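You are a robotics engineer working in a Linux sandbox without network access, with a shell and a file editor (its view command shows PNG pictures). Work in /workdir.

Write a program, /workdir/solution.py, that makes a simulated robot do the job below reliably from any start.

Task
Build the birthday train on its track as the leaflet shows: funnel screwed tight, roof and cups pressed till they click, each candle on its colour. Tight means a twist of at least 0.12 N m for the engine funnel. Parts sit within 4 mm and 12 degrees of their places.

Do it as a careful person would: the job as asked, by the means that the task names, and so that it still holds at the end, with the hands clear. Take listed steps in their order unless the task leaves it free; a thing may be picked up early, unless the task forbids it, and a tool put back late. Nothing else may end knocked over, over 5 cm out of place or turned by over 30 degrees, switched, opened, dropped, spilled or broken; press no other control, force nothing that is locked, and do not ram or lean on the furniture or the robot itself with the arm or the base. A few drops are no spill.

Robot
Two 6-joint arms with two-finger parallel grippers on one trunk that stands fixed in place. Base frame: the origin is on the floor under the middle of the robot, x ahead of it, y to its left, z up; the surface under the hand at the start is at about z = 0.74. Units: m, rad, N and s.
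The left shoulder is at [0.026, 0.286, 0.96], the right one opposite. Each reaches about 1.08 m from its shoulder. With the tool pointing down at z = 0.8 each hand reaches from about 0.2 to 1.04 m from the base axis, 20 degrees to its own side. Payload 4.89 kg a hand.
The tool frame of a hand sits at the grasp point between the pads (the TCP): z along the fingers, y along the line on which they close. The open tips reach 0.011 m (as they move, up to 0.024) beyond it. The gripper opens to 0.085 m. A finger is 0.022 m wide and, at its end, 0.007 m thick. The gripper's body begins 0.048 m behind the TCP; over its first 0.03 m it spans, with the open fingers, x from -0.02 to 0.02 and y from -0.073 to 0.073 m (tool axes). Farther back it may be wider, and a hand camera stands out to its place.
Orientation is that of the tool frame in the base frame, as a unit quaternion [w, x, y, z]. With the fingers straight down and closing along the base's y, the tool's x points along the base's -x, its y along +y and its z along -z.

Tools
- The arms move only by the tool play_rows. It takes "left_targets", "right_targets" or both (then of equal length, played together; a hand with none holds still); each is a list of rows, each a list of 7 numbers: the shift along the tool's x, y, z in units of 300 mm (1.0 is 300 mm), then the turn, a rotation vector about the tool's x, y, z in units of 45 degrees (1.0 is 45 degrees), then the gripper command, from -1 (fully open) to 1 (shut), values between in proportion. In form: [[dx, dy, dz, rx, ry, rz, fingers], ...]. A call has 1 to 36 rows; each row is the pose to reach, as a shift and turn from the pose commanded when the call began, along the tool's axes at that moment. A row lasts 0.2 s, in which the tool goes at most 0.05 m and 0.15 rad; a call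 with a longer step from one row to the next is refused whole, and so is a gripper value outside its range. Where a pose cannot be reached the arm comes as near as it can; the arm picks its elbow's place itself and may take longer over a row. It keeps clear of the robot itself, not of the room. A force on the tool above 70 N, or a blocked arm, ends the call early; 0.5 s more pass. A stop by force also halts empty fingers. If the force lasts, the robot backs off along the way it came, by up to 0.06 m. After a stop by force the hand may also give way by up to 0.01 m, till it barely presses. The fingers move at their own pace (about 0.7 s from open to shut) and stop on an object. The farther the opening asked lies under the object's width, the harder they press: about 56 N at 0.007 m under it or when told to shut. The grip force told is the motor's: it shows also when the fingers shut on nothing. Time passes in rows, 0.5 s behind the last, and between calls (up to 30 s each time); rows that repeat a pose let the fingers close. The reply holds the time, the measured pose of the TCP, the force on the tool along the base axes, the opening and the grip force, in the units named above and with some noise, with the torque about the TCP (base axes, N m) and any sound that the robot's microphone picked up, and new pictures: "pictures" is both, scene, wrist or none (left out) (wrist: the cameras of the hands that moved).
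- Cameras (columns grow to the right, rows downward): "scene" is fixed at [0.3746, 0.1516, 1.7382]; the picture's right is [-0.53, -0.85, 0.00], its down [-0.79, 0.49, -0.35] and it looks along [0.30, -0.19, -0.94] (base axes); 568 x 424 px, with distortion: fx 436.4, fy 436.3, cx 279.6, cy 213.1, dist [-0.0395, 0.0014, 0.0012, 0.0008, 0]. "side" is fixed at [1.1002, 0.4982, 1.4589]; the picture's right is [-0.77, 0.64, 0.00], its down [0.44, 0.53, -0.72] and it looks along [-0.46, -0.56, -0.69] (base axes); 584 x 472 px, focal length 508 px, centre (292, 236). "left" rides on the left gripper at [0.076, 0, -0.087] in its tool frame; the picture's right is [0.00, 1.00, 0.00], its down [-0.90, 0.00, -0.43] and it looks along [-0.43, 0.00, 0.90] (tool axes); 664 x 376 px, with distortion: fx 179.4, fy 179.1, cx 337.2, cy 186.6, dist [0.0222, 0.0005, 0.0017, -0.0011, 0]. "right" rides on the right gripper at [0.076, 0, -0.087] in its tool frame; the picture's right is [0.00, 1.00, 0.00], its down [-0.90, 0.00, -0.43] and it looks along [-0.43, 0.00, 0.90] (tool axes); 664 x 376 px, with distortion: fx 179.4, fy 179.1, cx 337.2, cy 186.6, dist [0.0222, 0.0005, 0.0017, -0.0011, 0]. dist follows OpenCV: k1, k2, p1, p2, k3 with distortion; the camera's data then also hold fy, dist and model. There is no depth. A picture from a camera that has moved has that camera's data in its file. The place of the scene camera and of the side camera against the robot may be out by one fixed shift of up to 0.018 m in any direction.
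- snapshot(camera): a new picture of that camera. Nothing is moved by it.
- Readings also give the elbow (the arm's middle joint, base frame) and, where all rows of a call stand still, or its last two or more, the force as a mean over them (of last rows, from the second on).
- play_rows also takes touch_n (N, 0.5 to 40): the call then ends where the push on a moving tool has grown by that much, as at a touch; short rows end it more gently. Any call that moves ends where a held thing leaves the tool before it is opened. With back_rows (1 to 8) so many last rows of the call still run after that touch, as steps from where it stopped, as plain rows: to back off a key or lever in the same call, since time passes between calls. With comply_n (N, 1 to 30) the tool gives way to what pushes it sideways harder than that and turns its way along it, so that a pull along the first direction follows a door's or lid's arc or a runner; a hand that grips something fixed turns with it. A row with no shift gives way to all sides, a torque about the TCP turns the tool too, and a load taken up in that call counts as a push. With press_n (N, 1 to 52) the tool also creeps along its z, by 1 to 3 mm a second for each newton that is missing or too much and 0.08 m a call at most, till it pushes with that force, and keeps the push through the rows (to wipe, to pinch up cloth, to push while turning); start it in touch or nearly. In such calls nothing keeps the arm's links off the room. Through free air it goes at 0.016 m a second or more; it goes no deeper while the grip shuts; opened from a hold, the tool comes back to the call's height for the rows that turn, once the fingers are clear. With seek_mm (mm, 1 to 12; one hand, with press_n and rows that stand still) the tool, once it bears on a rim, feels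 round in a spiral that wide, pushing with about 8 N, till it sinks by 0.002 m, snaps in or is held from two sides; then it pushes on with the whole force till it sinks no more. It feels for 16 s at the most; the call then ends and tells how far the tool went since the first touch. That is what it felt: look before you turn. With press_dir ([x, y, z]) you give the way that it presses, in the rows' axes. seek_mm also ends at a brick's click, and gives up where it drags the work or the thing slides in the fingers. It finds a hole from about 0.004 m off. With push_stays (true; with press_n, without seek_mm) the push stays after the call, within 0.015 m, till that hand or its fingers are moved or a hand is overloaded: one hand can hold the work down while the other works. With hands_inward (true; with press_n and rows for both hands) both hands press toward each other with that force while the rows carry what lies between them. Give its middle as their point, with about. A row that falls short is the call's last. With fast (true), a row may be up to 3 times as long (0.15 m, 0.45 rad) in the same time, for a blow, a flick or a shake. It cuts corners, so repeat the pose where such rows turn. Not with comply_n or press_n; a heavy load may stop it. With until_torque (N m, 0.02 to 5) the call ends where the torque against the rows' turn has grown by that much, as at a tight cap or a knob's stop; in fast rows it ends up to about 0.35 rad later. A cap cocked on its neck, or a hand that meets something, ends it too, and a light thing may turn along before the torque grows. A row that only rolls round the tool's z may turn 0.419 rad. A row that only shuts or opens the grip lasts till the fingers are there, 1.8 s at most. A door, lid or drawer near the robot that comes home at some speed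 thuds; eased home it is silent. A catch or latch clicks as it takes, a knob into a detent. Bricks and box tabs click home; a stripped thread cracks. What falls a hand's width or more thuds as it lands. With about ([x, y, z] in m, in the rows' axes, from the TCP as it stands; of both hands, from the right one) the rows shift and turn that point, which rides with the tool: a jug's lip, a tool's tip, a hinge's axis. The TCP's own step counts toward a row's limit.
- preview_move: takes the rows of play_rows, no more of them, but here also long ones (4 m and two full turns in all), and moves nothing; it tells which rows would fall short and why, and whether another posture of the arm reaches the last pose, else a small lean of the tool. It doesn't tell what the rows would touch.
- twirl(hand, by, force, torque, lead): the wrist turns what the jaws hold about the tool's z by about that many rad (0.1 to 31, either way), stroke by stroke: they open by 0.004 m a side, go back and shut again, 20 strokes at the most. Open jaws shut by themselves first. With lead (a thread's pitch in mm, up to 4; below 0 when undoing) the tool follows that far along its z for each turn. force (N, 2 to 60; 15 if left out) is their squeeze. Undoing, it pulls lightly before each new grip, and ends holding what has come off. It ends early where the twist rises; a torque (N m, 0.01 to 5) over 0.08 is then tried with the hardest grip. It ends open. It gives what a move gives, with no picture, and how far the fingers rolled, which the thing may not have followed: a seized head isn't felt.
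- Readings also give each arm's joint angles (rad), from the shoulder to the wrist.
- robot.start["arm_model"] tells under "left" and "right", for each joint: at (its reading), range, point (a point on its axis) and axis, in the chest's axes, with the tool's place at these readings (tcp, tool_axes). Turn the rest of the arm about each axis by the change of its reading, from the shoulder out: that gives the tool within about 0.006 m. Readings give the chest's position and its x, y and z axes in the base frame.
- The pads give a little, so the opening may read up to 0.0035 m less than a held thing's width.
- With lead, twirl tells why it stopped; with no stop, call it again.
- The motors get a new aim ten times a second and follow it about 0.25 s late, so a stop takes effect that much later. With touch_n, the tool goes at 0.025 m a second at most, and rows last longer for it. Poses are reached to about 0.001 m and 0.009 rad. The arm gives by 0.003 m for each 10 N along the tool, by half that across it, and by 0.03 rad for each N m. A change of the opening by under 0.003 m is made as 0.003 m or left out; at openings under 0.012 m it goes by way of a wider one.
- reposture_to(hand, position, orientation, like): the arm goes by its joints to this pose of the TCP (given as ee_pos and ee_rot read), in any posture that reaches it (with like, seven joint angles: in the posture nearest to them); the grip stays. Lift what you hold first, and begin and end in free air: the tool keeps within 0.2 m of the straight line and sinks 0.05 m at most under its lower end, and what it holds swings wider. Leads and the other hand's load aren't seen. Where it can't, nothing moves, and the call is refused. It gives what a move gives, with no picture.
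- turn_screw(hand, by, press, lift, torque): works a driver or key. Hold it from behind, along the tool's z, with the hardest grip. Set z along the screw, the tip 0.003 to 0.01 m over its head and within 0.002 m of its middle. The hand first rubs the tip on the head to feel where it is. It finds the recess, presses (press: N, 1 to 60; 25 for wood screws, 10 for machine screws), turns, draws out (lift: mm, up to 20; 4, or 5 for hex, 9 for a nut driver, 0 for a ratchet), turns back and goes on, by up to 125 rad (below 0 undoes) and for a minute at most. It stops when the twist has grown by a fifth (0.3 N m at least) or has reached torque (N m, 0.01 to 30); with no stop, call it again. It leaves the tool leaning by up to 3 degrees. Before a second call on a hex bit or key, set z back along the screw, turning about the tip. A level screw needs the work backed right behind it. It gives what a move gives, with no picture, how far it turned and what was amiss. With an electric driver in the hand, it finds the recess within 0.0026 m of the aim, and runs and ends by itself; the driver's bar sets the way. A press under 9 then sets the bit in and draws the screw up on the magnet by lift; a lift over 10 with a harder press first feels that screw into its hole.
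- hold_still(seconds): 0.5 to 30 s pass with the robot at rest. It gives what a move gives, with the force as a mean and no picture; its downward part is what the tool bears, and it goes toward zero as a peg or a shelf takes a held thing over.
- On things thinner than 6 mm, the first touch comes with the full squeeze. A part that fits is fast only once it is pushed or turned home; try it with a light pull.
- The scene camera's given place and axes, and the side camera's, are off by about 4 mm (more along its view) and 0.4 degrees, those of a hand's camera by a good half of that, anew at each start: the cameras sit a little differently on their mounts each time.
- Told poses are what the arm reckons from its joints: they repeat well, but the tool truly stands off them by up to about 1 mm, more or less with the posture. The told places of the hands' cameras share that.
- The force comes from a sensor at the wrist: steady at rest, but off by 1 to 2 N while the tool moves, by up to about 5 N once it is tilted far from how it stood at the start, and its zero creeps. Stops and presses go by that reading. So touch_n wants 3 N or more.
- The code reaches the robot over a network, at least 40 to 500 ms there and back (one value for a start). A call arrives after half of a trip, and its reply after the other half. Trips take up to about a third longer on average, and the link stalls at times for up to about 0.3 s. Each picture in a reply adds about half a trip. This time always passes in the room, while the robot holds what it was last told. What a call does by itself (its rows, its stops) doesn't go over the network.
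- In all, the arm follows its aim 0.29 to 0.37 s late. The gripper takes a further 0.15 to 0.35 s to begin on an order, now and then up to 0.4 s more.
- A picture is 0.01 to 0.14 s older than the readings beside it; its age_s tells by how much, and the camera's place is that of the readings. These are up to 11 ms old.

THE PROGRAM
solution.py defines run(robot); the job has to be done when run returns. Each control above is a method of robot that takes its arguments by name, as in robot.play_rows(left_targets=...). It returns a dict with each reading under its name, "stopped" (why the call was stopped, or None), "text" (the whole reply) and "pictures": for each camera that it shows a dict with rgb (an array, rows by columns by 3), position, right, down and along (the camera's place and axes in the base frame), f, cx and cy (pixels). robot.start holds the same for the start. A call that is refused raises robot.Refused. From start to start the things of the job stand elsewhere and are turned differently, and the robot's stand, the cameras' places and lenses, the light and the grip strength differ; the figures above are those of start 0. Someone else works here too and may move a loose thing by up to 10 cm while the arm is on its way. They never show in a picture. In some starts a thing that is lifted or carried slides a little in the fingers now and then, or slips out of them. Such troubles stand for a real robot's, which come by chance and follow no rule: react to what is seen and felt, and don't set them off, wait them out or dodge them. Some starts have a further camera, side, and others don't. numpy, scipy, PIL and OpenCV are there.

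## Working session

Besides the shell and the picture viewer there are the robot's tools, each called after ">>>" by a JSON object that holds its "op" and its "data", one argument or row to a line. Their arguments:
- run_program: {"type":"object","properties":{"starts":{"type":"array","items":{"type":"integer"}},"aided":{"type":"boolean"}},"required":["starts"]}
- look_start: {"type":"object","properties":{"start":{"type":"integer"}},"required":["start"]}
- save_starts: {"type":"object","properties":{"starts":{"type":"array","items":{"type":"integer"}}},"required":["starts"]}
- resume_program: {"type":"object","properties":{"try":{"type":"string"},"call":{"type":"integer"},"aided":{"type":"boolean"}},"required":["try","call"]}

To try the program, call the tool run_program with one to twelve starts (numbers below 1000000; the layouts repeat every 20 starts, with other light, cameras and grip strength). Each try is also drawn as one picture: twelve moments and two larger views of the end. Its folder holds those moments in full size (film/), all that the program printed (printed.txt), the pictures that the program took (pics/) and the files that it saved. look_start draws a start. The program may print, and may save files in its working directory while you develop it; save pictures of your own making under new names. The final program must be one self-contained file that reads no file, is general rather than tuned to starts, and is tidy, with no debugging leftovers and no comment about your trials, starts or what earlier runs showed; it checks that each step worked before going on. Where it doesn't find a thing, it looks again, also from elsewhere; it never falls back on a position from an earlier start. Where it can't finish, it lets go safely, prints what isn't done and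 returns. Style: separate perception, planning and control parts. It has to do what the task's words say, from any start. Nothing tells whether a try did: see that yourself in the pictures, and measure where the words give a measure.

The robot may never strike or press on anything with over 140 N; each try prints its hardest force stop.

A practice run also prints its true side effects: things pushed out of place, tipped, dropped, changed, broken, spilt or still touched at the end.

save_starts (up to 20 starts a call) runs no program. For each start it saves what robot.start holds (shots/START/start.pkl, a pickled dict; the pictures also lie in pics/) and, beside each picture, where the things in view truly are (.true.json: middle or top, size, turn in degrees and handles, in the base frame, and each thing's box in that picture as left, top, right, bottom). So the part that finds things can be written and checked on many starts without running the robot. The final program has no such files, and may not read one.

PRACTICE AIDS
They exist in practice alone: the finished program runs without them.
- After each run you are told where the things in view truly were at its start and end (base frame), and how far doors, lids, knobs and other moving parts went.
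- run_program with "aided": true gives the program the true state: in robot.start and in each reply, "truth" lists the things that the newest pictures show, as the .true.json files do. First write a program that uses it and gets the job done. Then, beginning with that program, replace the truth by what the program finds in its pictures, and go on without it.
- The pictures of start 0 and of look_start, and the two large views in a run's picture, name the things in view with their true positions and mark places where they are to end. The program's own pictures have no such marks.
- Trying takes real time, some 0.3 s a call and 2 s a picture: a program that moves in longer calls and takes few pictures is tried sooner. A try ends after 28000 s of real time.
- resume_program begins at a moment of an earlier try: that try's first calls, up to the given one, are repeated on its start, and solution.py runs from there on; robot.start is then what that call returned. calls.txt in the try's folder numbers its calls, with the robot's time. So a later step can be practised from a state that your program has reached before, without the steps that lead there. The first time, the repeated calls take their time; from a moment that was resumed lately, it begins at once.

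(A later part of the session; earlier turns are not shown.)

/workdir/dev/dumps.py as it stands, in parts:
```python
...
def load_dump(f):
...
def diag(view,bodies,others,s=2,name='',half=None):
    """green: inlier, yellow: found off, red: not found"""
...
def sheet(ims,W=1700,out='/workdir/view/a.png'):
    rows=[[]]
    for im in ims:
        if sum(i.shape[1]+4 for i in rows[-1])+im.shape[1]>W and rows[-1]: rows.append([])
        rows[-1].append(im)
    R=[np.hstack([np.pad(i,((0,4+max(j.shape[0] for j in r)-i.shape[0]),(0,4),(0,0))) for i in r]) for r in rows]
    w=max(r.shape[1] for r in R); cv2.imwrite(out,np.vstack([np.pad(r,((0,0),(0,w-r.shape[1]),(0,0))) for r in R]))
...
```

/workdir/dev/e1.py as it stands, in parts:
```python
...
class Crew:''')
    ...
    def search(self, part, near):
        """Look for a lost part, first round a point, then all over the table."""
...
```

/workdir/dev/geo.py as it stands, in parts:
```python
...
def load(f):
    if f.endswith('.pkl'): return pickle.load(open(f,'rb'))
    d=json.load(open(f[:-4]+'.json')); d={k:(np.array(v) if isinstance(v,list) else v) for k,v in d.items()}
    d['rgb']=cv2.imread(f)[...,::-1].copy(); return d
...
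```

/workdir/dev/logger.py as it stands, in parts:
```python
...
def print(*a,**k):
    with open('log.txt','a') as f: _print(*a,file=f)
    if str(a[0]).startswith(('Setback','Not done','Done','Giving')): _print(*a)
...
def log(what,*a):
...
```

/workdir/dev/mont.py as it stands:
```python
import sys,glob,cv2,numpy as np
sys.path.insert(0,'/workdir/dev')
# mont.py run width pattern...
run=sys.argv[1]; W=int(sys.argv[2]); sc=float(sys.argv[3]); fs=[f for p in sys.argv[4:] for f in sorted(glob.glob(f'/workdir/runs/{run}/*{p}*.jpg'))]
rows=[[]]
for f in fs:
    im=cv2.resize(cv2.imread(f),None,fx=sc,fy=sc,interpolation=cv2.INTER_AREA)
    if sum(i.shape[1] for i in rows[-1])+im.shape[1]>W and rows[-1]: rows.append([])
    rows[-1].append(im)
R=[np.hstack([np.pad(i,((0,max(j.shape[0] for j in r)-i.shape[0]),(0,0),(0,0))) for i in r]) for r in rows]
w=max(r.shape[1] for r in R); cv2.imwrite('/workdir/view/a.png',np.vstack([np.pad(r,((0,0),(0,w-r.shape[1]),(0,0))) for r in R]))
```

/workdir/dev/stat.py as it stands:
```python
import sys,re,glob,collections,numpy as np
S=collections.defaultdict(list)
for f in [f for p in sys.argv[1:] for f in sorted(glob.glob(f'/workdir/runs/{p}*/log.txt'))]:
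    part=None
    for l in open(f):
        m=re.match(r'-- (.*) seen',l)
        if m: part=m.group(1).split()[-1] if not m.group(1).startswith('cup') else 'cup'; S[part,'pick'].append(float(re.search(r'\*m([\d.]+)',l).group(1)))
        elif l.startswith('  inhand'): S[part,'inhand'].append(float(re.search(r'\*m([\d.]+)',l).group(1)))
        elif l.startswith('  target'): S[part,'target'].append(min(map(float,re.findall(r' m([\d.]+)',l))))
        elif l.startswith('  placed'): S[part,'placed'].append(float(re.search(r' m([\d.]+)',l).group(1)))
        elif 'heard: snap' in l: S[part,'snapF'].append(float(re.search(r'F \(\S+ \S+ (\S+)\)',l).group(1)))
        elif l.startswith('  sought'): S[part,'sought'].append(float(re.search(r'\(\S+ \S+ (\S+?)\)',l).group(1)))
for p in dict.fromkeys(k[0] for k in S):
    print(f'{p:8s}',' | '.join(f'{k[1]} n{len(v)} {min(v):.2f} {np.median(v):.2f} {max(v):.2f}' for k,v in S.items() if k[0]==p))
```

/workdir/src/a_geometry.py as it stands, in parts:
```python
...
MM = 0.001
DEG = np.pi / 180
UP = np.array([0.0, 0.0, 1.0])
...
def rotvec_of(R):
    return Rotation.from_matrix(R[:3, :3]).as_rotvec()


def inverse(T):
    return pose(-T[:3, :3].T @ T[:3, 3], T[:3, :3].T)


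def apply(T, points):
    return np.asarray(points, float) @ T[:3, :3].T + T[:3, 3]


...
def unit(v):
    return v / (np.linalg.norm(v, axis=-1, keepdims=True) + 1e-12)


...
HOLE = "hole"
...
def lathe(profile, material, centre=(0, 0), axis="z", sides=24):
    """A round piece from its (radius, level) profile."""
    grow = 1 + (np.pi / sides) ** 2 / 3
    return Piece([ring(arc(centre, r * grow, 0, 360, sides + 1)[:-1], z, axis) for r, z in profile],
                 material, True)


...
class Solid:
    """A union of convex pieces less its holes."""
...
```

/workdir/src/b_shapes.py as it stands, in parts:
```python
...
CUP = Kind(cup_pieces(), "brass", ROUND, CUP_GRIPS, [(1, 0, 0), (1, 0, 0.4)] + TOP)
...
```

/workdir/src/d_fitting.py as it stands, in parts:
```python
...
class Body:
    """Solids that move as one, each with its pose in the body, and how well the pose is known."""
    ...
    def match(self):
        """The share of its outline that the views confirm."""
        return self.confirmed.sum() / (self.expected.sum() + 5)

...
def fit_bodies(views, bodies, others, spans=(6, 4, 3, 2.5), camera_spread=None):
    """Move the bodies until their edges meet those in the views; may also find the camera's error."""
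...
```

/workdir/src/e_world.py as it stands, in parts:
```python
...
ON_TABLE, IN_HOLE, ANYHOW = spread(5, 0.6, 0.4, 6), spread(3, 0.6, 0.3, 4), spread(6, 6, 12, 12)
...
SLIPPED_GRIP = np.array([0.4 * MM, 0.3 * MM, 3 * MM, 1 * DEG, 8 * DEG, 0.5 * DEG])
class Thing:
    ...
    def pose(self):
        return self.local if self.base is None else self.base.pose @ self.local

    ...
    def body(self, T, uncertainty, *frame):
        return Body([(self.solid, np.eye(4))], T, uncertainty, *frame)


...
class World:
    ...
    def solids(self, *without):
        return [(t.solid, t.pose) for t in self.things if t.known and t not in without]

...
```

View /workdir/view/a.png

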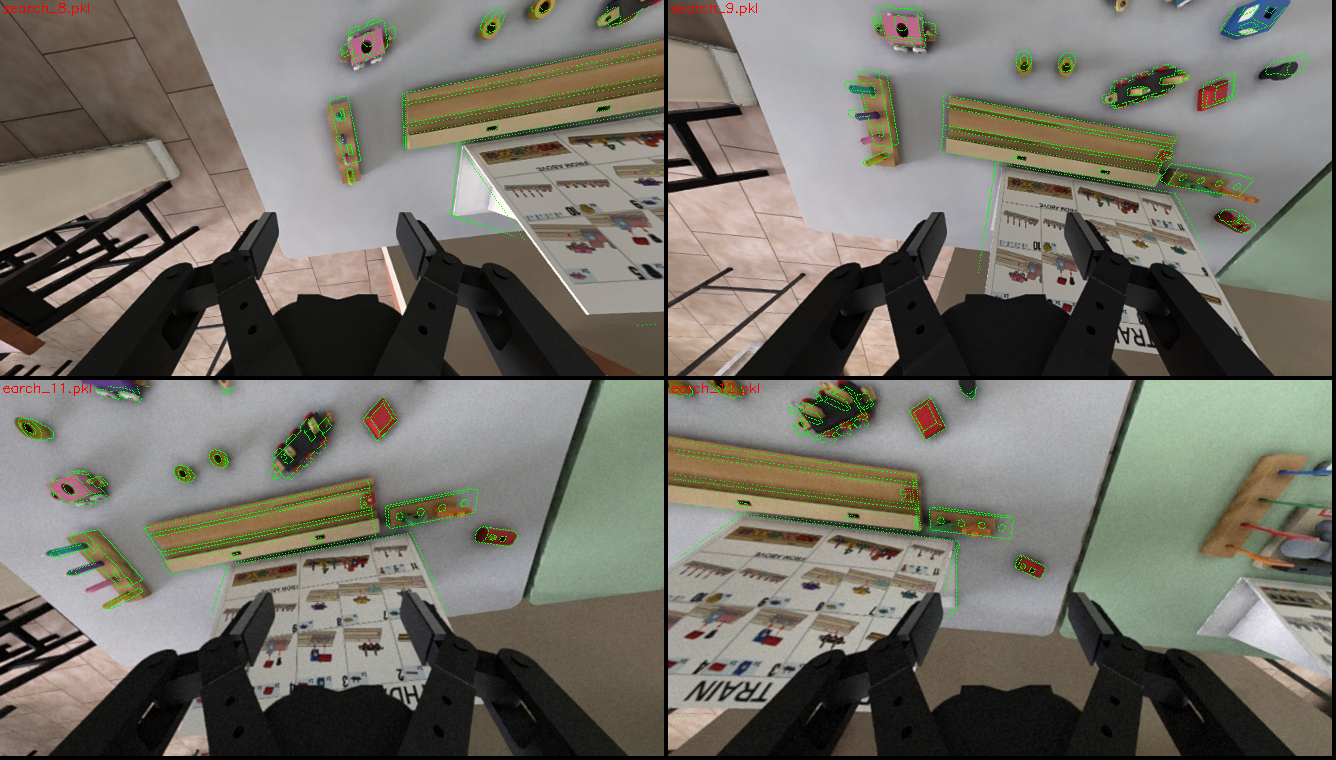

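```bash
cd /workdir && grep -B8 -A12 "Setback" runs/021_start36/log.txt | cut -c1-220; echo; grep -B3 -A16 "Setback" runs/021_start38/log.txt | cut -c1-220; python dev/stat.py 021
```

```text
  felt (0.55 0.05 7.95)(-0.41 -0.49 0.19) F (0.0 0.3 0.6) M [0.02, -0.05, 0.0] gap 26.7 stopped in row 6 (right hand): touch
  felt (0.65 0.05 7.95)(-0.31 -0.36 0.18) F (0.2 0.2 1.1) M [-0.02, 0.03, -0.01] gap 26.7 stopped in row 3 (right hand): touch
  sought (1.15 0.05 7.35)(-0.13 -0.10 -0.29) F (1.3 -0.2 8.3) M [0.03, 0.07, 0.0] gap 26.7 
  felt (1.45 0.25 5.65)(-0.21 -0.23 0.17) F (0.9 0.2 0.0) M [-0.04, 0.13, -0.02] gap 26.7 stopped in row 4 (right hand): touch
  felt (0.85 0.55 5.25)(-0.21 -0.23 0.17) F (0.1 0.6 1.0) M [-0.04, 0.04, -0.02] gap 26.7 stopped in row 3 (right hand): touch
  sought (6.65 7.35 3.45)(0.34 0.19 0.49) F (-3.6 2.8 10.0) M [0.15, -0.02, 0.0] gap 26.5 the right tool went since the first touch: [0.0056, 0.0068, -0.0015]
  felt (5.75 7.05 2.95)(0.47 0.09 0.60) F (0.1 -0.2 0.3) M [0.05, 0.01, -0.02] gap 26.5 stopped in row 3 (right hand): touch
  placed cup 3 m0.23 REFUTED (-0.12 2.07 0.35)(-0.63 0.17 -0.32) 
Setback: the cup 3 does not sit in its place
  SETBACK call 222 t 579.0 [('left', None, '(0.419 0.521 1.068)', 0.0, 0), ('right', None, '(0.755 -0.150 0.832)', 0.0351, 0.035)] 
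  placed cup 3 m0.23 REFUTED (0.04 -1.57 -0.38)(0.61 0.17 -0.13) 
-- cup 3 seen True m0.83 *m0.83(-0.57 0.14 0.14)(-0.00 0.00 -0.00) (0.746 -0.153 0.774)
  grip right y tilt 17 gap 26.5 F (-0.5 -0.5 0.8) N 56.3 
  inhand *m0.64(-0.04 0.10 -0.01)(-0.02 0.05 0.00) m0.73(0.52 0.06 -0.45)(-0.12 4.76 0.00) gap 26.5
  target True m0.93(-0.19 0.02 -0.30)(0.00 -0.10 -0.09)
  felt (0.30 0.27 8.33)(-0.02 -0.37 -0.25) F (0.8 -0.6 0.5) M [0.1, 0.12, 0.01] gap 26.5 stopped in row 7 (right hand): touch
  felt (0.80 0.37 8.03)(-0.07 0.09 -0.25) F (0.6 -0.6 0.5) M [0.06, 0.06, 0.0] gap 26.5 stopped in row 3 (right hand): touch
  sought (-0.10 0.87 0.23)(-0.05 -0.14 0.34) F (-2.8 0.6 8.3) M [-0.01, -0.01, 0.01] gap 26.5 
  felt (-0.00 0.97 -0.27)(-0.20 0.19 -0.13) F (0.3 -0.5 0.4) M [0.03, 0.03, 0.0] gap 25.9 stopped in row 2 (right hand): touch
  placed cup 3 m0.88  (0.03 0.73 0.67)(1.85 0.05 -0.18) 
  felt (-0.16 0.67 0.90)(0.00 0.00 0.03) F (0.6 -0.1 0.5) M [0.01, 0.08, 0.02] gap 0.0 stopped in row 5 (right hand): touch

  placed purple candle m0.60  (0.49 -0.63 -0.06)(0.37 -0.76 -0.03) 
  t 760.4 cpu 59 call 317
-- number seen False m0.61 m0.64 *m0.65(1.51 1.46 -1.58)(0.13 -1.02 1.43) m0.60 (0.773 0.161 0.745)
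Setback: the number is not where it was
  SETBACK call 319 t 765.1 [('left', None, '(0.417 0.519 1.069)', 0.0518, 0.052), ('right', None, '(0.773 0.157 0.882)', 0.0262, 0.026000000000000002)] 
    spot (0.776 0.163 0.795) 0.192
    spot (0.802 0.103 0.753) 0.020
-- number seen True *m0.62(0.12 -0.81 -0.20)(0.00 -0.07 0.20) m0.62 m0.54 (0.772 0.161 0.745)
  grip right y tilt 10 gap 8.0 F (0.0 1.0 0.0) N 61.1 
  inhand *m0.77(-0.11 -0.31 -0.13)(0.06 0.04 -0.21) m0.80(0.06 -0.30 -0.63)(0.07 -0.10 -0.29) gap 8.0
  target True m0.69(0.37 0.79 -0.14)(0.01 -0.07 -0.12)
  felt (-0.17 0.14 -0.52)(-0.12 -0.08 -0.20) F (0.7 1.2 -0.2) M [-0.14, 0.05, 0.01] gap 8.0 stopped in row 12 (right hand): touch
  placed number m0.96  (0.49 0.65 0.32)(0.72 -1.34 -0.56) 
  t 814.0 cpu 63 call 339
-- sun seen True m0.88 *m0.89(-0.23 0.66 -0.02)(0.07 0.06 -0.67) (0.775 0.230 0.746)
  grip left y tilt 0 gap 8.0 F (0.4 0.9 0.5) N 60.2 
  inhand *m0.76(0.21 0.03 0.22)(-0.06 -0.02 -0.03) m0.72(0.04 0.05 0.55)(-0.11 0.03 -0.04) gap 8.0
  target True m0.89(-1.27 0.64 0.20)(0.04 0.03 0.29)
  felt (-0.45 0.41 -0.51)(-0.21 0.04 0.31) F (0.3 0.2 1.1) M [-0.05, -0.01, 0.03] gap 8.0 stopped in row 12 (left hand): touch
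  placed sun m0.96  (-1.07 0.19 -0.41)(1.03 1.03 0.41) 
chassis  pick n12 0.74 0.82 0.86 | inhand n12 0.69 0.83 0.88 | target n12 0.75 0.87 0.95 | placed n12 0.74 0.77 0.84
cab      pick n13 0.86 0.90 0.93 | inhand n13 0.78 0.89 0.92 | target n12 0.73 0.81 0.84 | placed n13 0.79 0.85 0.98
boiler   pick n13 0.75 0.81 0.89 | inhand n13 0.70 0.75 0.79 | target n12 0.69 0.79 0.87 | placed n13 0.52 0.73 0.93
funnel   pick n13 0.84 0.87 0.92 | inhand n13 0.58 0.67 0.85 | target n12 0.56 0.70 0.81 | placed n1 0.94 0.94 0.94
roof     pick n13 0.64 0.85 0.94 | inhand n12 0.72 0.79 0.81 | target n12 0.60 0.71 0.78 | sought n2 1.59 3.58 5.57 | snapF n12 -1.30 15.35 20.70 | placed n10 0.68 0.72 0.77
wagon    pick n51 0.77 0.86 0.92 | inhand n49 0.66 0.78 0.88 | target n48 0.49 0.78 0.92 | placed n50 0.01 0.78 0.97
cup      pick n49 0.71 0.83 0.93 | inhand n50 0.37 0.80 0.90 | target n50 0.56 0.86 0.96 | placed n50 0.23 0.72 0.88 | snapF n48 17.50 28.10 37.70 | sought n12 0.22 2.40 9.12
candle   pick n48 0.57 0.84 0.91 | inhand n48 0.43 0.71 0.87 | target n48 0.62 0.80 0.87 | placed n48 0.53 0.76 0.86
number   pick n22 0.54 0.77 0.87 | inhand n12 0.39 0.74 0.83 | target n12 0.52 0.69 0.78 | placed n12 0.58 0.87 0.96 | sought n1 3.82 3.82 3.82
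sun      pick n11 0.84 0.92 0.97 | inhand n11 0.64 0.75 0.78 | target n11 0.63 0.77 0.89 | placed n23 0.31 0.86 0.98 | sought n2 0.37 6.67 12.97
```

```bash
cd /workdir && grep -H -B5 -A6 "sought.* 12.97)" runs/021*/log.txt | cut -c16-240; echo; grep -H -B6 -A3 "placed sun m0.[345]" runs/021*/log.txt | cut -c16-240;  echo; grep -H -B6 -A3 "wagon m0.0" runs/021*/log.txt | cut -c16-240; grep -H "REFUTED" runs/021*/log.txt | cut -c16-200
```

```text
4/log.txt-  grip left x tilt 20 gap 49.3 F (-0.1 -0.2 -1.1) N 48.7 
4/log.txt-  inhand *m0.76(0.06 0.00 -0.04)(0.05 0.18 0.04) m0.76(-0.05 -0.02 0.13)(0.09 0.26 0.07) gap 49.3
4/log.txt-  target True m0.85(1.43 0.87 0.06)(-0.00 0.05 -0.08)
4/log.txt-  felt (-1.22 1.04 13.17)(0.00 -0.33 -0.29) F (0.7 -0.6 -0.1) M [0.02, -0.07, 0.01] gap 49.3 stopped in row 6 (left hand): touch
4/log.txt-  felt (-1.12 0.94 13.37)(0.12 0.03 -0.27) F (1.1 0.1 -1.0) M [-0.01, -0.24, 0.03] gap 49.3 stopped in row 4 (left hand): touch
4/log.txt:  sought (-1.22 0.84 12.97)(0.12 -0.33 -0.27) F (1.9 -0.1 8.0) M [0.07, -0.26, 0.04] gap 49.3 
4/log.txt-  felt (-1.02 0.54 12.77)(0.12 -0.44 -0.27) F (2.5 -0.6 0.0) M [0.03, -0.34, 0.02] gap 49.3 stopped in row 3 (left hand): touch
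4/log.txt-  sought (-1.82 0.84 0.37)(-1.00 1.54 -1.15) F (0.5 0.0 1.3) M [-0.01, -0.08, -0.01] gap 49.3 the left tool went since the first touch: [-0.0006, -0.0002, -0.0125] | stopped in row 5 (left hand): it sank and bears a
4/log.txt-  felt (-1.82 0.94 0.27)(-0.52 1.30 -0.61) F (0.2 0.1 0.4) M [0.01, 0.05, 0.01] gap 49.3 stopped in row 3 (left hand): touch
4/log.txt-  placed sun m0.31  (0.09 -1.13 -0.01)(-1.93 -0.04 -3.49) 
4/log.txt-  final chassis m0.62  (-0.93 0.61 -0.27)(0.41 -0.24 0.76) (61.2 0.9)
4/log.txt-  final pink wagon m0.67  (-1.90 -0.28 0.37)(0.54 -0.78 -1.54) (162.3 -0.2)

4/log.txt-  felt (-1.22 1.04 13.17)(0.00 -0.33 -0.29) F (0.7 -0.6 -0.1) M [0.02, -0.07, 0.01] gap 49.3 stopped in row 6 (left hand): touch
4/log.txt-  felt (-1.12 0.94 13.37)(0.12 0.03 -0.27) F (1.1 0.1 -1.0) M [-0.01, -0.24, 0.03] gap 49.3 stopped in row 4 (left hand): touch
4/log.txt-  sought (-1.22 0.84 12.97)(0.12 -0.33 -0.27) F (1.9 -0.1 8.0) M [0.07, -0.26, 0.04] gap 49.3 
4/log.txt-  felt (-1.02 0.54 12.77)(0.12 -0.44 -0.27) F (2.5 -0.6 0.0) M [0.03, -0.34, 0.02] gap 49.3 stopped in row 3 (left hand): touch
4/log.txt-  sought (-1.82 0.84 0.37)(-1.00 1.54 -1.15) F (0.5 0.0 1.3) M [-0.01, -0.08, -0.01] gap 49.3 the left tool went since the first touch: [-0.0006, -0.0002, -0.0125] | stopped in row 5 (left hand): it sank and bears a
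4/log.txt-  felt (-1.82 0.94 0.27)(-0.52 1.30 -0.61) F (0.2 0.1 0.4) M [0.01, 0.05, 0.01] gap 49.3 stopped in row 3 (left hand): touch
4/log.txt:  placed sun m0.31  (0.09 -1.13 -0.01)(-1.93 -0.04 -3.49) 
4/log.txt-  final chassis m0.62  (-0.93 0.61 -0.27)(0.41 -0.24 0.76) (61.2 0.9)
4/log.txt-  final pink wagon m0.67  (-1.90 -0.28 0.37)(0.54 -0.78 -1.54) (162.3 -0.2)
4/log.txt-  final teal wagon m0.58  (-1.71 -0.74 0.55)(0.06 -0.33 1.54) (242.4 -0.7)

2/log.txt-SURVEY missing []
2/log.txt-CAL right teal wagon m0.86(6.27 4.87 0.15)(-0.02 -0.04 1.05) (0.36 -0.42 -2.50)(-0.22 0.38 0.03)
2/log.txt:CAL left purple wagon m0.01(0.80 -3.70 0.01)(-0.00 0.00 -0.42) False
2/log.txt-CAL left chassis m0.78(3.95 4.57 -0.53)(0.03 0.02 -0.12) (2.45 0.93 4.76)(-0.19 0.11 -0.01)
2/log.txt-LEAF [('pink', 'teal', 'yellow', 'purple'), ('orange', 'green')] m0.75(-4.31 -0.49 1.77)(0.75 -0.05 1.02)
2/log.txt-  t 90.0 cpu 21 call 28

4/log.txt-SURVEY missing []
4/log.txt:CAL right teal wagon m0.03(0.22 4.07 -0.00)(-0.00 0.00 -1.95) False
4/log.txt-CAL right yellow wagon m0.88(1.16 -1.18 -0.11)(0.01 -0.01 -0.23) (-2.54 2.67 -0.79)(0.01 0.08 0.13)
4/log.txt-CAL left teal wagon m0.88(2.42 0.34 0.02)(0.01 0.01 -0.25) (-0.56 -0.29 3.59)(-0.09 0.13 0.10)
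4/log.txt-LEAF [('pink', 'teal', 'yellow', 'purple'), ('orange', 'green')] m0.83(-1.30 1.58 1.28)(0.90 -0.19 0.78)

4/log.txt-  placed teal wagon m0.74  (-0.59 0.26 0.29)(0.11 0.42 -0.20) (243.0 0.8)
4/log.txt-  t 418.4 cpu 40 call 145
4/log.txt--- yellow wagon seen True *m0.87(-0.23 0.11 -0.51)(0.13 -0.00 -0.01) m0.87 m0.69 (0.676 -0.273 0.740)
4/log.txt-  grip right y tilt 0 gap 46.7 F (0.2 0.1 1.0) N 47.4 
4/log.txt-Setback: the yellow wagon slipped out of the fingers
4/log.txt-  SETBACK call 152 t 431.1 [('left', None, '(0.421 0.520 1.071)', 0.0509, 0.05), ('right', 'yellow wagon', '(0.874 -0.259 0.821)', 0.0381, 0.038)] stopped in row 7 (right hand): the held thing left the tool; the com
4/log.txt:  placed yellow wagon m0.01 REFUTED (-0.55 -0.31 0.08)(0.09 -0.10 0.08) (323.5 -0.0)
4/log.txt-    spot (0.799 -0.285 0.760) 0.445
4/log.txt-    spot (0.798 -0.286 0.760) 0.447
4/log.txt-  anyhow yellow wagon 5 1.77/0.87 up1.00 1.66/0.87 up1.00 1.51/0.70 up1.00 1.41/0.69 up1.00 0.92/0.28 up-0.99 (0.798 -0.286 0.754) cpu 66
2/log.txt:  final yellow wagon m0.73 REFUTED (-0.94 -0.48 -0.76)(-0.63 -0.04 0.28) (323.1 -0.6)
2/log.txt:  final purple wagon m0.46 REFUTED (-1.79 -0.10 -0.64)(0.22 0.08 0.17) (402.2 -0.0)
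2/log.txt:  final yellow candle m0.26 REFUTED (-0.89 -0.55 0.18)(1.46 0.91 -0.20) 
2/log.txt:  final purple candle m0.54 REFUTED (0.35 0.37 0.17)(0.41 0.01 -0.13) 
2/log.txt:  final number m0.55 REFUTED (0.17 -0.72 -0.60)(-0.84 -0.45 -0.75) 
4/log.txt:  placed yellow wagon m0.01 REFUTED (-0.55 -0.31 0.08)(0.09 -0.10 0.08) (323.5 -0.0)
5/log.txt:  final pink wagon m0.58 REFUTED (-0.15 -0.30 -0.05)(0.71 0.15 -0.96) (163.8 -0.1)
5/log.txt:  final teal wagon m0.56 REFUTED (0.61 -0.51 -0.34)(0.49 0.22 1.29) (244.6 -0.4)
5/log.txt:  final pink candle m0.53 REFUTED (-0.79 -0.11 0.45)(0.19 -0.89 0.04) 
5/log.txt:  final sun m0.73 REFUTED (-0.96 0.27 -0.59)(0.27 0.37 0.43) 
6/log.txt:  placed cup 3 m0.23 REFUTED (-0.12 2.07 0.35)(-0.63 0.17 -0.32) 
6/log.txt:  placed cup 3 m0.23 REFUTED (0.04 -1.57 -0.38)(0.61 0.17 -0.13) 
4/log.txt:  final pink wagon m0.47 REFUTED (-2.44 -1.27 0.32)(-0.61 -0.80 -0.02) (161.8 -1.4)
4/log.txt:  final teal wagon m0.50 REFUTED (-2.14 -1.20 -0.15)(-0.11 0.39 -0.40) (241.8 -1.2)
```

```bash
cd /workdir && cat > dev/seq.py <<'E'
import sys,re,glob
# seq.py part runs...: insertion sequences that needed a remedy
for f in [f for p in sys.argv[2:] for f in sorted(glob.glob(f'/workdir/runs/{p}*/log.txt'))]:
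    part=None; seq=[]
    for l in list(open(f))+['-- x seen']:
        if l.startswith(('-- ','  placed','  t ')):
            if part and sys.argv[1] in part and any(s[0] in 'PS' for s in seq): print(f.split('/')[-2][1:],part[:6],' '.join(seq))
            seq=[]; m=re.match(r'-- (.*) seen',l); part=m and m[1]
        elif l.startswith(('  felt','  sought')):
            m=re.search(r'\((\S+) (\S+) (\S+?)\)',l); F=re.search(r'F \((\S+) (\S+) (\S+?)\)',l)
            seq.append(('f' if 'felt' in l else 'S' if 'since the first' in l or 'sank' in l else 'P')+'%.1f,%.1f,%.1f'%tuple(map(float,m.groups()))+('[%.0f,%.0f]'%(float(F[1]),float(F[2])) if 'sought' in l else '')+'*'*('snap' in l))
E
python dev/seq.py cup 018 019 021; python dev/seq.py roof 018 019 021; grep -h -A4 "^-- cup" runs/021*/log.txt | grep felt | awk '{print $4}' | cut -d')' -f1 | sort -n | tr '\n' ' '
```

```text
18_start14 cup 1 f0.4,0.0,8.9 f0.3,0.1,8.7 P0.4,0.3,0.8[-2,-0] f0.4,0.1,0.9
18_start15 cup 1 f-0.4,-0.2,6.8 f-0.4,-0.2,6.8 P-0.3,-0.0,6.7[-2,-0] f0.0,-0.1,1.2
19_start27 cup 4 f0.3,-0.3,5.9 f0.3,-0.3,5.4 P0.9,-0.1,0.4[-1,0] f0.8,-0.4,0.6
21_start29 cup 2 f0.5,-0.4,7.3 f0.4,-0.5,6.8 P0.9,-0.1,1.3[-1,-0] f0.9,0.2,1.5
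21_start30 cup 2 f0.3,-0.5,10.0 f0.2,-0.5,9.8 P0.2,-0.4,1.3[-1,-1] f0.2,-0.3,1.4
21_start31 cup 1 f-0.1,-0.4,6.1 f-0.1,-0.5,6.0 P-0.0,0.2,0.2[-1,-0] f-0.0,0.4,0.3
21_start34 cup 1 f-0.3,0.2,6.2 f-0.3,0.3,6.2 P-0.4,0.1,6.2[-0,1] f-0.1,0.3,5.3 S-1.6,0.8,0.5[0,-4] f-1.3,1.1,0.7
21_start36 cup 3 f-0.1,-0.0,9.7 f-0.2,-0.0,9.6 P0.4,0.1,9.0[0,-0] f0.4,0.2,7.2 f-0.4,-0.0,8.1 S5.8,-1.5,4.1[-5,1] f5.4,-1.4,4.0 f0.6,0.1,8.0 f0.7,0.1,8.0 P1.1,0.1,7.3[1,-0] f1.4,0.2,5.7 f0.8,0.6,5.2 S6.7,7.3,3.5[-4,3] f5.8,7.0,3.0
21_start36 cup 3 f0.3,0.3,8.3 f0.8,0.4,8.0 P-0.1,0.9,0.2[-3,1] f-0.0,1.0,-0.3
21_start44 cup 1 f-0.2,-0.1,10.2 f-0.1,-0.3,9.9 P0.5,-0.7,9.1[1,0] f0.9,0.1,4.7 f1.0,-0.2,4.6 S-1.6,1.0,0.3[1,-1] f-1.9,1.5,0.4
18_start17 roof f0.7,0.2,7.3 f0.4,-0.0,7.0 P0.3,-0.1,7.0[-2,-1] f0.4,-0.1,7.0 S1.4,0.3,2.8[-4,-1] f1.0,0.4,2.9
21_start29 roof f0.3,0.0,5.6 f0.3,0.0,5.7 P0.4,-0.3,5.6[-1,1] f0.3,-0.3,5.2 S1.9,1.3,1.1[-2,-1]* f1.8,1.1,0.9
21_start32 roof f0.6,0.1,5.5 f0.6,0.1,5.1 P0.7,-0.1,1.6[-2,-0] f-0.3,-0.0,0.5*
-0.04 0.19 0.28 0.39 0.42 0.46 0.47 0.49 0.50 0.72 0.74 0.74 0.81 0.84 0.85 0.88 0.95 1.00 1.02 1.05 1.07 1.12 1.15 1.22 1.23 1.27 1.28 1.30 1.34 1.37 1.44 1.49 1.58 1.60 1.62 2.81 6.12 6.25 7.34 7.90 8.33 8.33 8.54 9.19 9.70 9.75 9.82 9.96 10.22 
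```

```bash
cd /workdir && grep -n -B22 "Setback: the cup 3" runs/021_start36/log.txt | cut -c1-200 | head -16; ls runs/021_start36 | grep -E "cup_3|state2[01]"; python dev/mont.py 021_start36 1700 0.8 cup_3
```

```text
93-  t 497.3 cpu 44 call 191
94--- cup 3 seen True *m0.76(-0.01 0.33 0.50)(-0.05 -0.03 1.65) m0.75 (0.442 -0.292 0.740)
95-  grip right y tilt 0 gap 26.7 F (0.4 -0.1 0.4) N 45.7 
96-  inhand m0.67(0.20 0.10 0.09)(0.01 0.00 0.00) *m0.78(-0.89 0.14 -0.02)(0.11 -6.70 -0.02) gap 26.7
97-  target True m0.93(0.13 -0.16 -0.42)(0.05 -0.17 -1.21)
98-  felt (-0.06 -0.01 9.70)(0.30 -0.01 -0.27) F (0.2 -0.5 1.1) M [0.08, 0.0, -0.02] gap 26.7 stopped in row 5 (right hand): touch
99-  felt (-0.16 -0.01 9.60)(0.30 -0.01 -0.27) F (0.3 -0.5 0.6) M [0.05, 0.03, -0.02] gap 26.7 stopped in row 3 (right hand): touch
100-  sought (0.44 0.09 9.00)(0.32 -0.12 -0.27) F (0.5 -0.2 8.0) M [0.05, 0.05, -0.01] gap 26.7 
101-  felt (0.44 0.19 7.20)(-0.31 0.39 -0.11) F (0.2 0.2 -0.7) M [-0.02, 0.02, -0.01] gap 26.7 stopped in row 3 (right hand): touch
102-  felt (-0.36 -0.01 8.10)(-0.31 0.27 -0.24) F (0.7 0.0 0.0) M [0.0, 0.05, -0.02] gap 26.7 stopped in row 3 (right hand): touch
103-  sought (5.84 -1.51 4.10)(0.75 0.63 0.75) F (-5.0 0.8 9.0) M [0.03, 0.17, -0.05] gap 26.7 the right tool went since the first touch: [0.0062, -0.002, -0.004]
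104-  felt (5.44 -1.41 4.00)(0.41 0.36 0.30) F (-0.6 -0.1 0.8) M [-0.01, -0.02, -0.01] gap 26.7 stopped in row 3 (right hand): touch
105-  inhand *m0.37(0.41 -0.01 0.31)(-0.00 0.00 -0.00) m0.45(1.25 -0.03 1.06)(0.01 13.64 0.00) gap 26.7
106-  target True m0.94(0.02 -2.37 0.18)(0.03 -0.06 0.63)
107-  felt (0.55 0.05 7.95)(-0.41 -0.49 0.19) F (0.0 0.3 0.6) M [0.02, -0.05, 0.0] gap 26.7 stopped in row 6 (right hand): touch
108-  felt (0.65 0.05 7.95)(-0.31 -0.36 0.18) F (0.2 0.2 1.1) M [-0.02, 0.03, -0.01] gap 26.7 stopped in row 3 (right hand): touch
ov044_pick_cup_3.jpg
ov045_inhand_cup_3.jpg
ov046_target_cup_3.jpg
ov047_inhand_cup_3.jpg
ov048_target_cup_3.jpg
ov049_placed_cup_3.jpg
ov050_placed_cup_3.jpg
ov051_pick_cup_3.jpg
ov052_inhand_cup_3.jpg
ov053_target_cup_3.jpg
ov054_placed_cup_3.jpg
```

View /workdir/view/a.png

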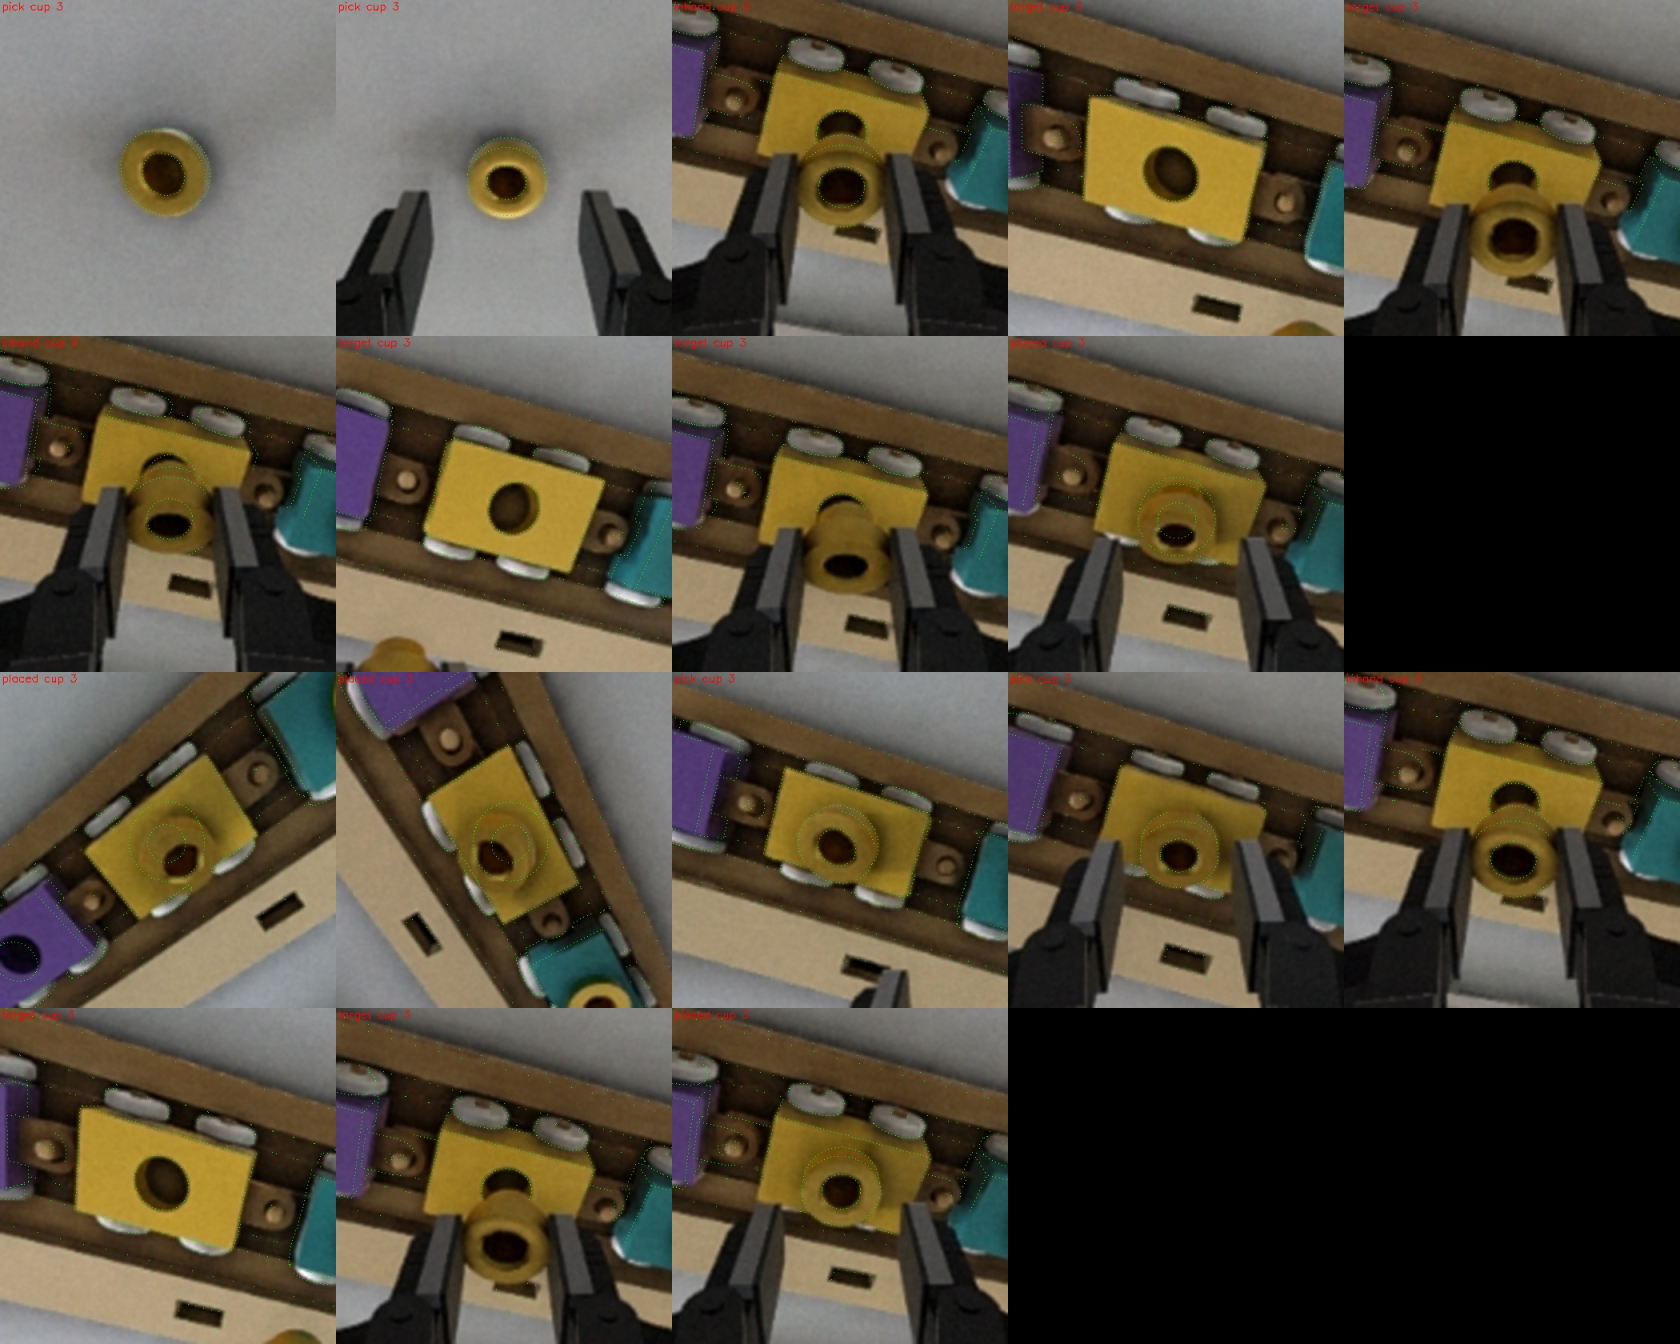

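```bash
cd /workdir && cat > dev/slid.py <<'E'
import sys,re,glob
for f in [f for p in sys.argv[1:] for f in sorted(glob.glob(f'/workdir/runs/{p}*/log.txt'))]:
    L=list(open(f))
    for i,l in enumerate(L):
        if l.startswith('-- '): part=re.match(r'-- (.*) seen',l)[1]
        if l.startswith('  inhand') and not l.startswith('  inhand *'):
            m=re.search(r'm([\d.]+).*\*m([\d.]+)\((\S+) \S+ (\S+)\)\(\S+ (\S+)',l); nxt=[re.search(r'\(\S+ \S+ (\S+?)\)',x)[1] for x in L[i+2:i+8] if x.startswith('  felt')][:2]
            print(f.split('/')[-2][1:],part,*m.groups(),'felt',*nxt)
E
python dev/slid.py 017 018 019 021
```

```text
17_start15 cup 4 0.72 0.88 -0.24 -0.89 -3.55 felt 2.08 2.01
17_start16 cup 2 0.70 0.84 -0.39 -0.63 -4.17 felt 1.87 0.89
17_start16 cup 4 0.71 0.87 -0.13 -0.65 -2.30 felt 1.78 1.03
18_start15 funnel 0.59 0.70 -0.05 -0.20 -0.58 felt 2.07
18_start19 cup 3 0.76 0.86 -0.09 -0.77 -1.72 felt 1.90 1.26
18_start6 cup 3 0.70 0.84 -0.63 -0.70 -5.31 felt 1.61 0.91
18_start6 cup 4 0.68 0.79 -0.34 -1.61 -3.87 felt 2.08 0.97
19_start18 cab 0.73 0.93 -0.66 -3.07 -0.38 felt -0.20
19_start18 cup 3 0.70 0.81 -0.70 -0.46 -5.75 felt 1.43 1.64
19_start20 pink wagon 0.53 0.83 -1.52 -0.23 -8.34 felt 0.05
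19_start20 purple wagon 0.66 0.80 0.09 3.66 0.44 felt 0.56
19_start20 teal candle 0.55 0.66 0.12 -0.83 0.49 felt 0.18
19_start22 funnel 0.67 0.78 0.33 -0.27 1.27 felt 2.22
19_start22 cup 1 0.74 0.86 -0.34 0.05 -4.81 felt 0.97 1.20
19_start23 yellow candle 0.62 0.74 0.16 -0.08 0.50 felt -0.88
19_start24 teal wagon 0.61 0.82 -0.07 3.26 0.82 felt 0.49
19_start24 number 0.54 0.69 -4.89 5.16 -4.58 felt 5.17
19_start25 cup 3 0.68 0.80 -0.32 1.06 -4.04 felt -0.20 1.10
19_start27 cup 4 0.66 0.76 0.63 0.57 6.17 felt
19_start28 cab 0.14 0.90 0.59 10.13 1.12 felt 0.50
19_start28 cup 1 0.62 0.77 -0.24 -0.94 -3.68 felt 2.80 1.72
19_start28 cup 4 0.73 0.85 0.08 -1.13 -1.20 felt 2.26 1.25
21_start31 teal candle 0.40 0.65 0.11 -1.46 0.50 felt 0.44
21_start31 yellow candle 0.59 0.85 0.18 -3.46 0.88 felt -0.75
21_start31 purple candle 0.14 0.63 -0.02 -5.14 0.33 felt 0.69
21_start33 cab 0.22 0.92 -0.06 6.46 -0.91 felt 0.43
21_start33 roof 0.59 0.78 -0.10 0.69 0.46 felt 1.35 1.57
21_start34 pink wagon 0.13 0.68 -0.24 5.60 -4.47 felt 0.17
21_start34 teal wagon 0.46 0.85 0.11 4.61 0.68 felt 0.37
21_start35 cup 1 0.59 0.71 -0.35 -1.55 -3.83 felt 9.82 2.32
21_start35 cup 2 0.61 0.83 0.00 -1.53 -1.57 felt 1.60 3.00
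21_start35 cup 3 0.66 0.82 -0.65 -1.16 -5.41 felt 2.81 2.78
21_start35 pink candle 0.45 0.68 0.09 -2.23 0.50 felt -0.03
21_start35 teal candle 0.52 0.65 -0.06 -1.78 -0.11 felt 1.35
21_start35 yellow candle 0.45 0.69 -0.16 -1.71 -0.40 felt 1.76
21_start36 cup 3 0.67 0.78 -0.89 -0.02 -6.70 felt 9.70 9.60
21_start39 cab 0.13 0.89 0.35 11.95 0.46 felt -0.05
21_start39 cup 2 0.35 0.81 -0.19 3.33 -3.94 felt 7.90 0.90
21_start44 cup 1 0.58 0.72 -0.56 -0.26 -5.70 felt 10.22 9.92
```

```bash
cd /workdir && export OMP_NUM_THREADS=1 && cat > /tmp/r5.py <<'E'
exec(open('/workdir/dev/dumps.py').read())
ims=[]
for r in ['021_start35','021_start36','021_start44','021_start39','021_start30']:
    n=0
    for f in sorted(glob.glob(f'runs/{r}/d*_inhand_*')):
        w,N,views,held=load_dump(f)
        if held.kind is not CUP: continue
        n+=1
        if n>3: break
        v=views[0]; v.blockers=v.blockers[:1]
        b=held.body(held.pose,np.array([.4*MM,.4*MM,2*MM,.3*DEG,.3*DEG,.3*DEG])); fit_bodies([v],[b],w.solids(held))
        ims.append(diag(v,[b],w.solids(held),5,name='%.2f'%b.match))
sheet(ims,1750)
E
python /tmp/r5.py
```

```text
(no output)
```

View /workdir/view/a.png

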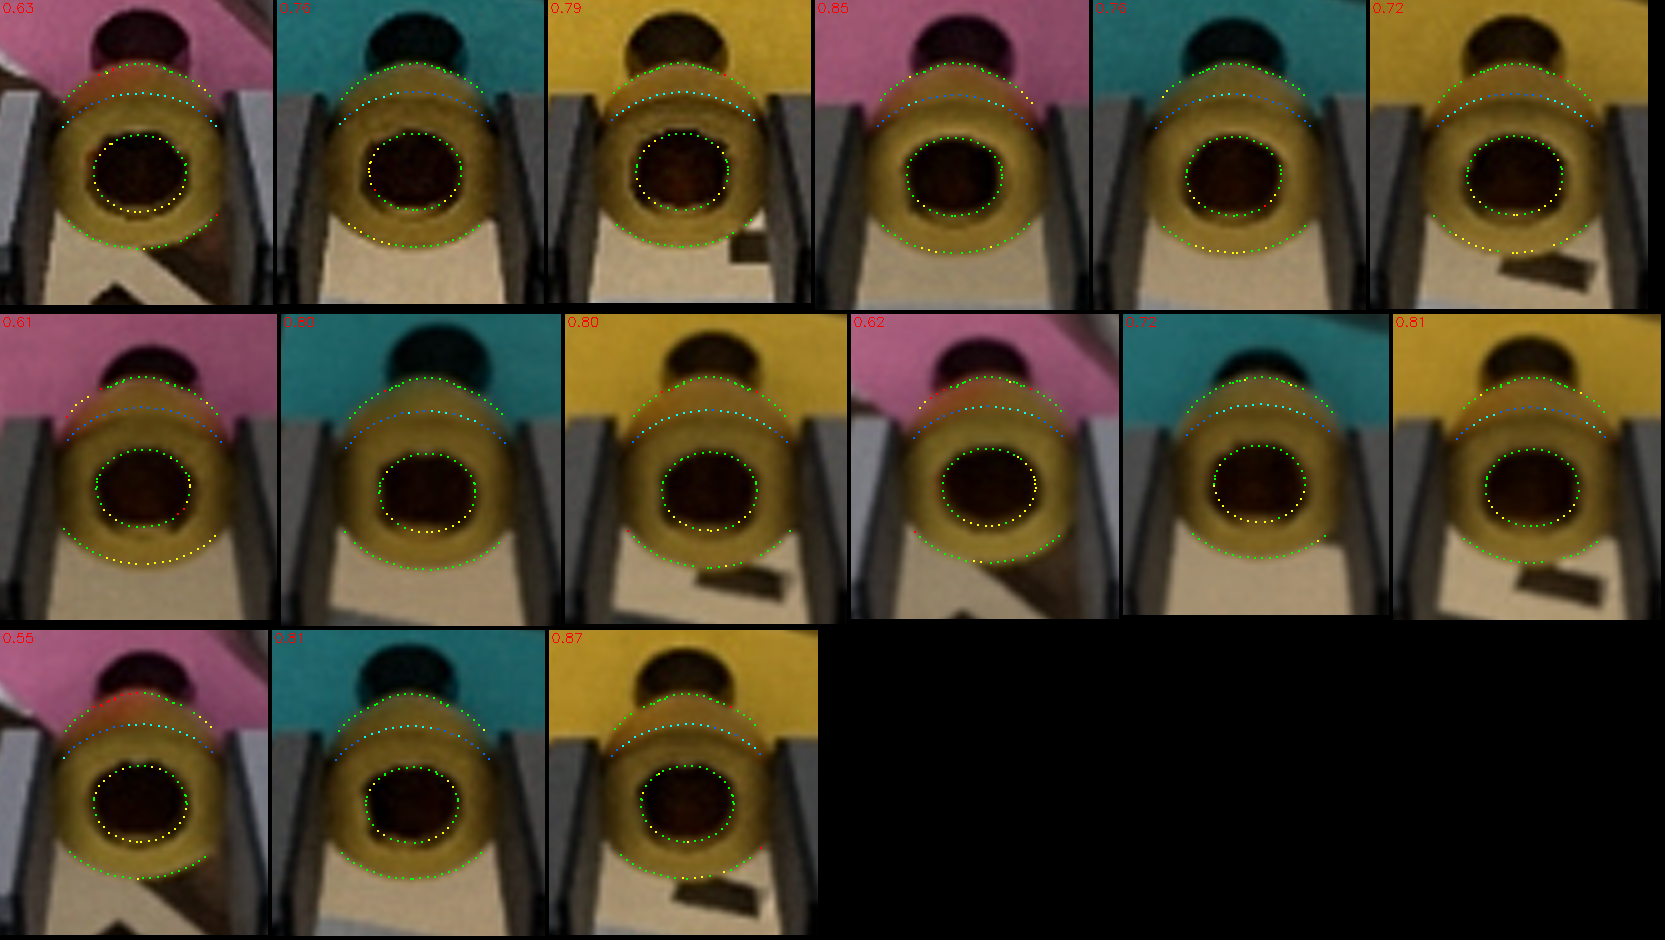

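```bash
cd /workdir && export OMP_NUM_THREADS=1 && cat > /tmp/r6.py <<'E'
exec(open('/workdir/dev/dumps.py').read())
D=[];Pk=[]
for r in sorted(glob.glob('runs/021_start*')):
    fs=sorted(glob.glob(f'{r}/d*_inhand_*'))
    for f in fs:
        st=pickle.load(open(f,'rb'))['world']; h=[n for n,x in st.items() if x[0] in('left','right')][0]
        if h in('cup 1','cup 2','cup 4') :
            w,N,views,held=load_dump(f); v=views[0]; v.blockers=v.blockers[:1]; D.append((v,held.pose,w.solids(held),held.base.pose))
            k=int(f.split('/d')[1][:3]); g=glob.glob(f'{r}/d{k-1:03d}_pick*')
            if g and h=='cup 2': w,N,views,_=load_dump(g[0]); Pk.append((views,N[h].pose,w.solids(N[h])))
def ev(hr,ch,oc,top=18.65,R=13.5):
    so=Solid([lathe([(7.75,0),(8.75,1),(8.75,10.8)],'brass'),lathe([(R,10.8)]+([(R,top-oc),(R-oc,top)] if oc else [(R,top)]),'brass'),lathe([(hr,3),(hr,top)],HOLE)]+([lathe([(hr,top-ch),(hr+ch,top)],HOLE)] if ch else []))
    o=[]
    for v,T,others,H in D:
        y=H[:3,1]; z=unit(UP-y*y[2]); ax=np.column_stack([np.cross(y,z),y,z]); pv=apply(T,(0,0,.015))
        a=Body([(so,np.eye(4))],T,np.array([.4*MM,.3*MM,3*MM,.4*DEG,.5*DEG,.4*DEG]),ax,pv); fit_bodies([v],[a],others)
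        b=Body([(so,np.eye(4))],T,SLIPPED_GRIP,ax,pv); fit_bodies([v],[b],others)
        o.append([a.match,b.match,(a.pose-T)[2,3]*1000,rotvec_of(b.pose@inverse(T))@y/DEG])
    p=[]
    for views,T,others in Pk:
        b=Body([(so,np.eye(4))],T,ON_TABLE); fit_bodies(views,[b],others); p.append(b.match)
    o=np.array(o); print(hr,ch,oc,top,R,'slid %.2f swung %.2f dz %.2f+-%.2f swing %.1f+-%.1f pick %.2f'%(*o[:,:2].mean(0),np.median(o[:,2]),o[:,2].std(),o[:,3].mean(),o[:,3].std(),np.mean(p)),flush=True)
for a in eval(sys.argv[1]): ev(*a)
E
python /tmp/r6.py "[(6.7,0,0),(7,0,0),(7.3,0,0),(6.7,.7,0),(7,0,.7),(7.2,0,1),(7.2,0,1,19),(7,0,0,18.2),(6.4,1,1,19),(7.1,0,.6,19,13.6)]"
```

```text
6.7 0 0 18.65 13.5 slid 0.76 swung 0.77 dz 0.51+-0.74 swing -2.7+-2.4 pick 0.87
7 0 0 18.65 13.5 slid 0.74 swung 0.73 dz 0.72+-0.74 swing -1.1+-1.3 pick 0.83
7.3 0 0 18.65 13.5 slid 0.77 swung 0.77 dz 0.90+-0.73 swing 0.5+-1.0 pick 0.76
6.7 0.7 0 18.65 13.5 slid 0.80 swung 0.80 dz 0.94+-0.73 swing 0.7+-0.8 pick 0.75
7 0 0.7 18.65 13.5 slid 0.69 swung 0.73 dz 1.71+-0.73 swing -4.1+-1.1 pick 0.79
7.2 0 1 18.65 13.5 slid 0.68 swung 0.75 dz 1.91+-0.70 swing -3.7+-1.0 pick 0.75
7.2 0 1 19 13.5 slid 0.71 swung 0.77 dz 1.67+-0.73 swing -3.7+-1.0 pick 0.76
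7 0 0 18.2 13.5 slid 0.73 swung 0.69 dz 1.10+-0.73 swing -1.4+-1.4 pick 0.85
6.4 1 1 19 13.5 slid 0.76 swung 0.76 dz 1.60+-0.74 swing -2.7+-1.0 pick 0.76
7.1 0 0.6 19 13.6 slid 0.79 swung 0.77 dz 1.20+-0.74 swing -2.8+-1.1 pick 0.79
```

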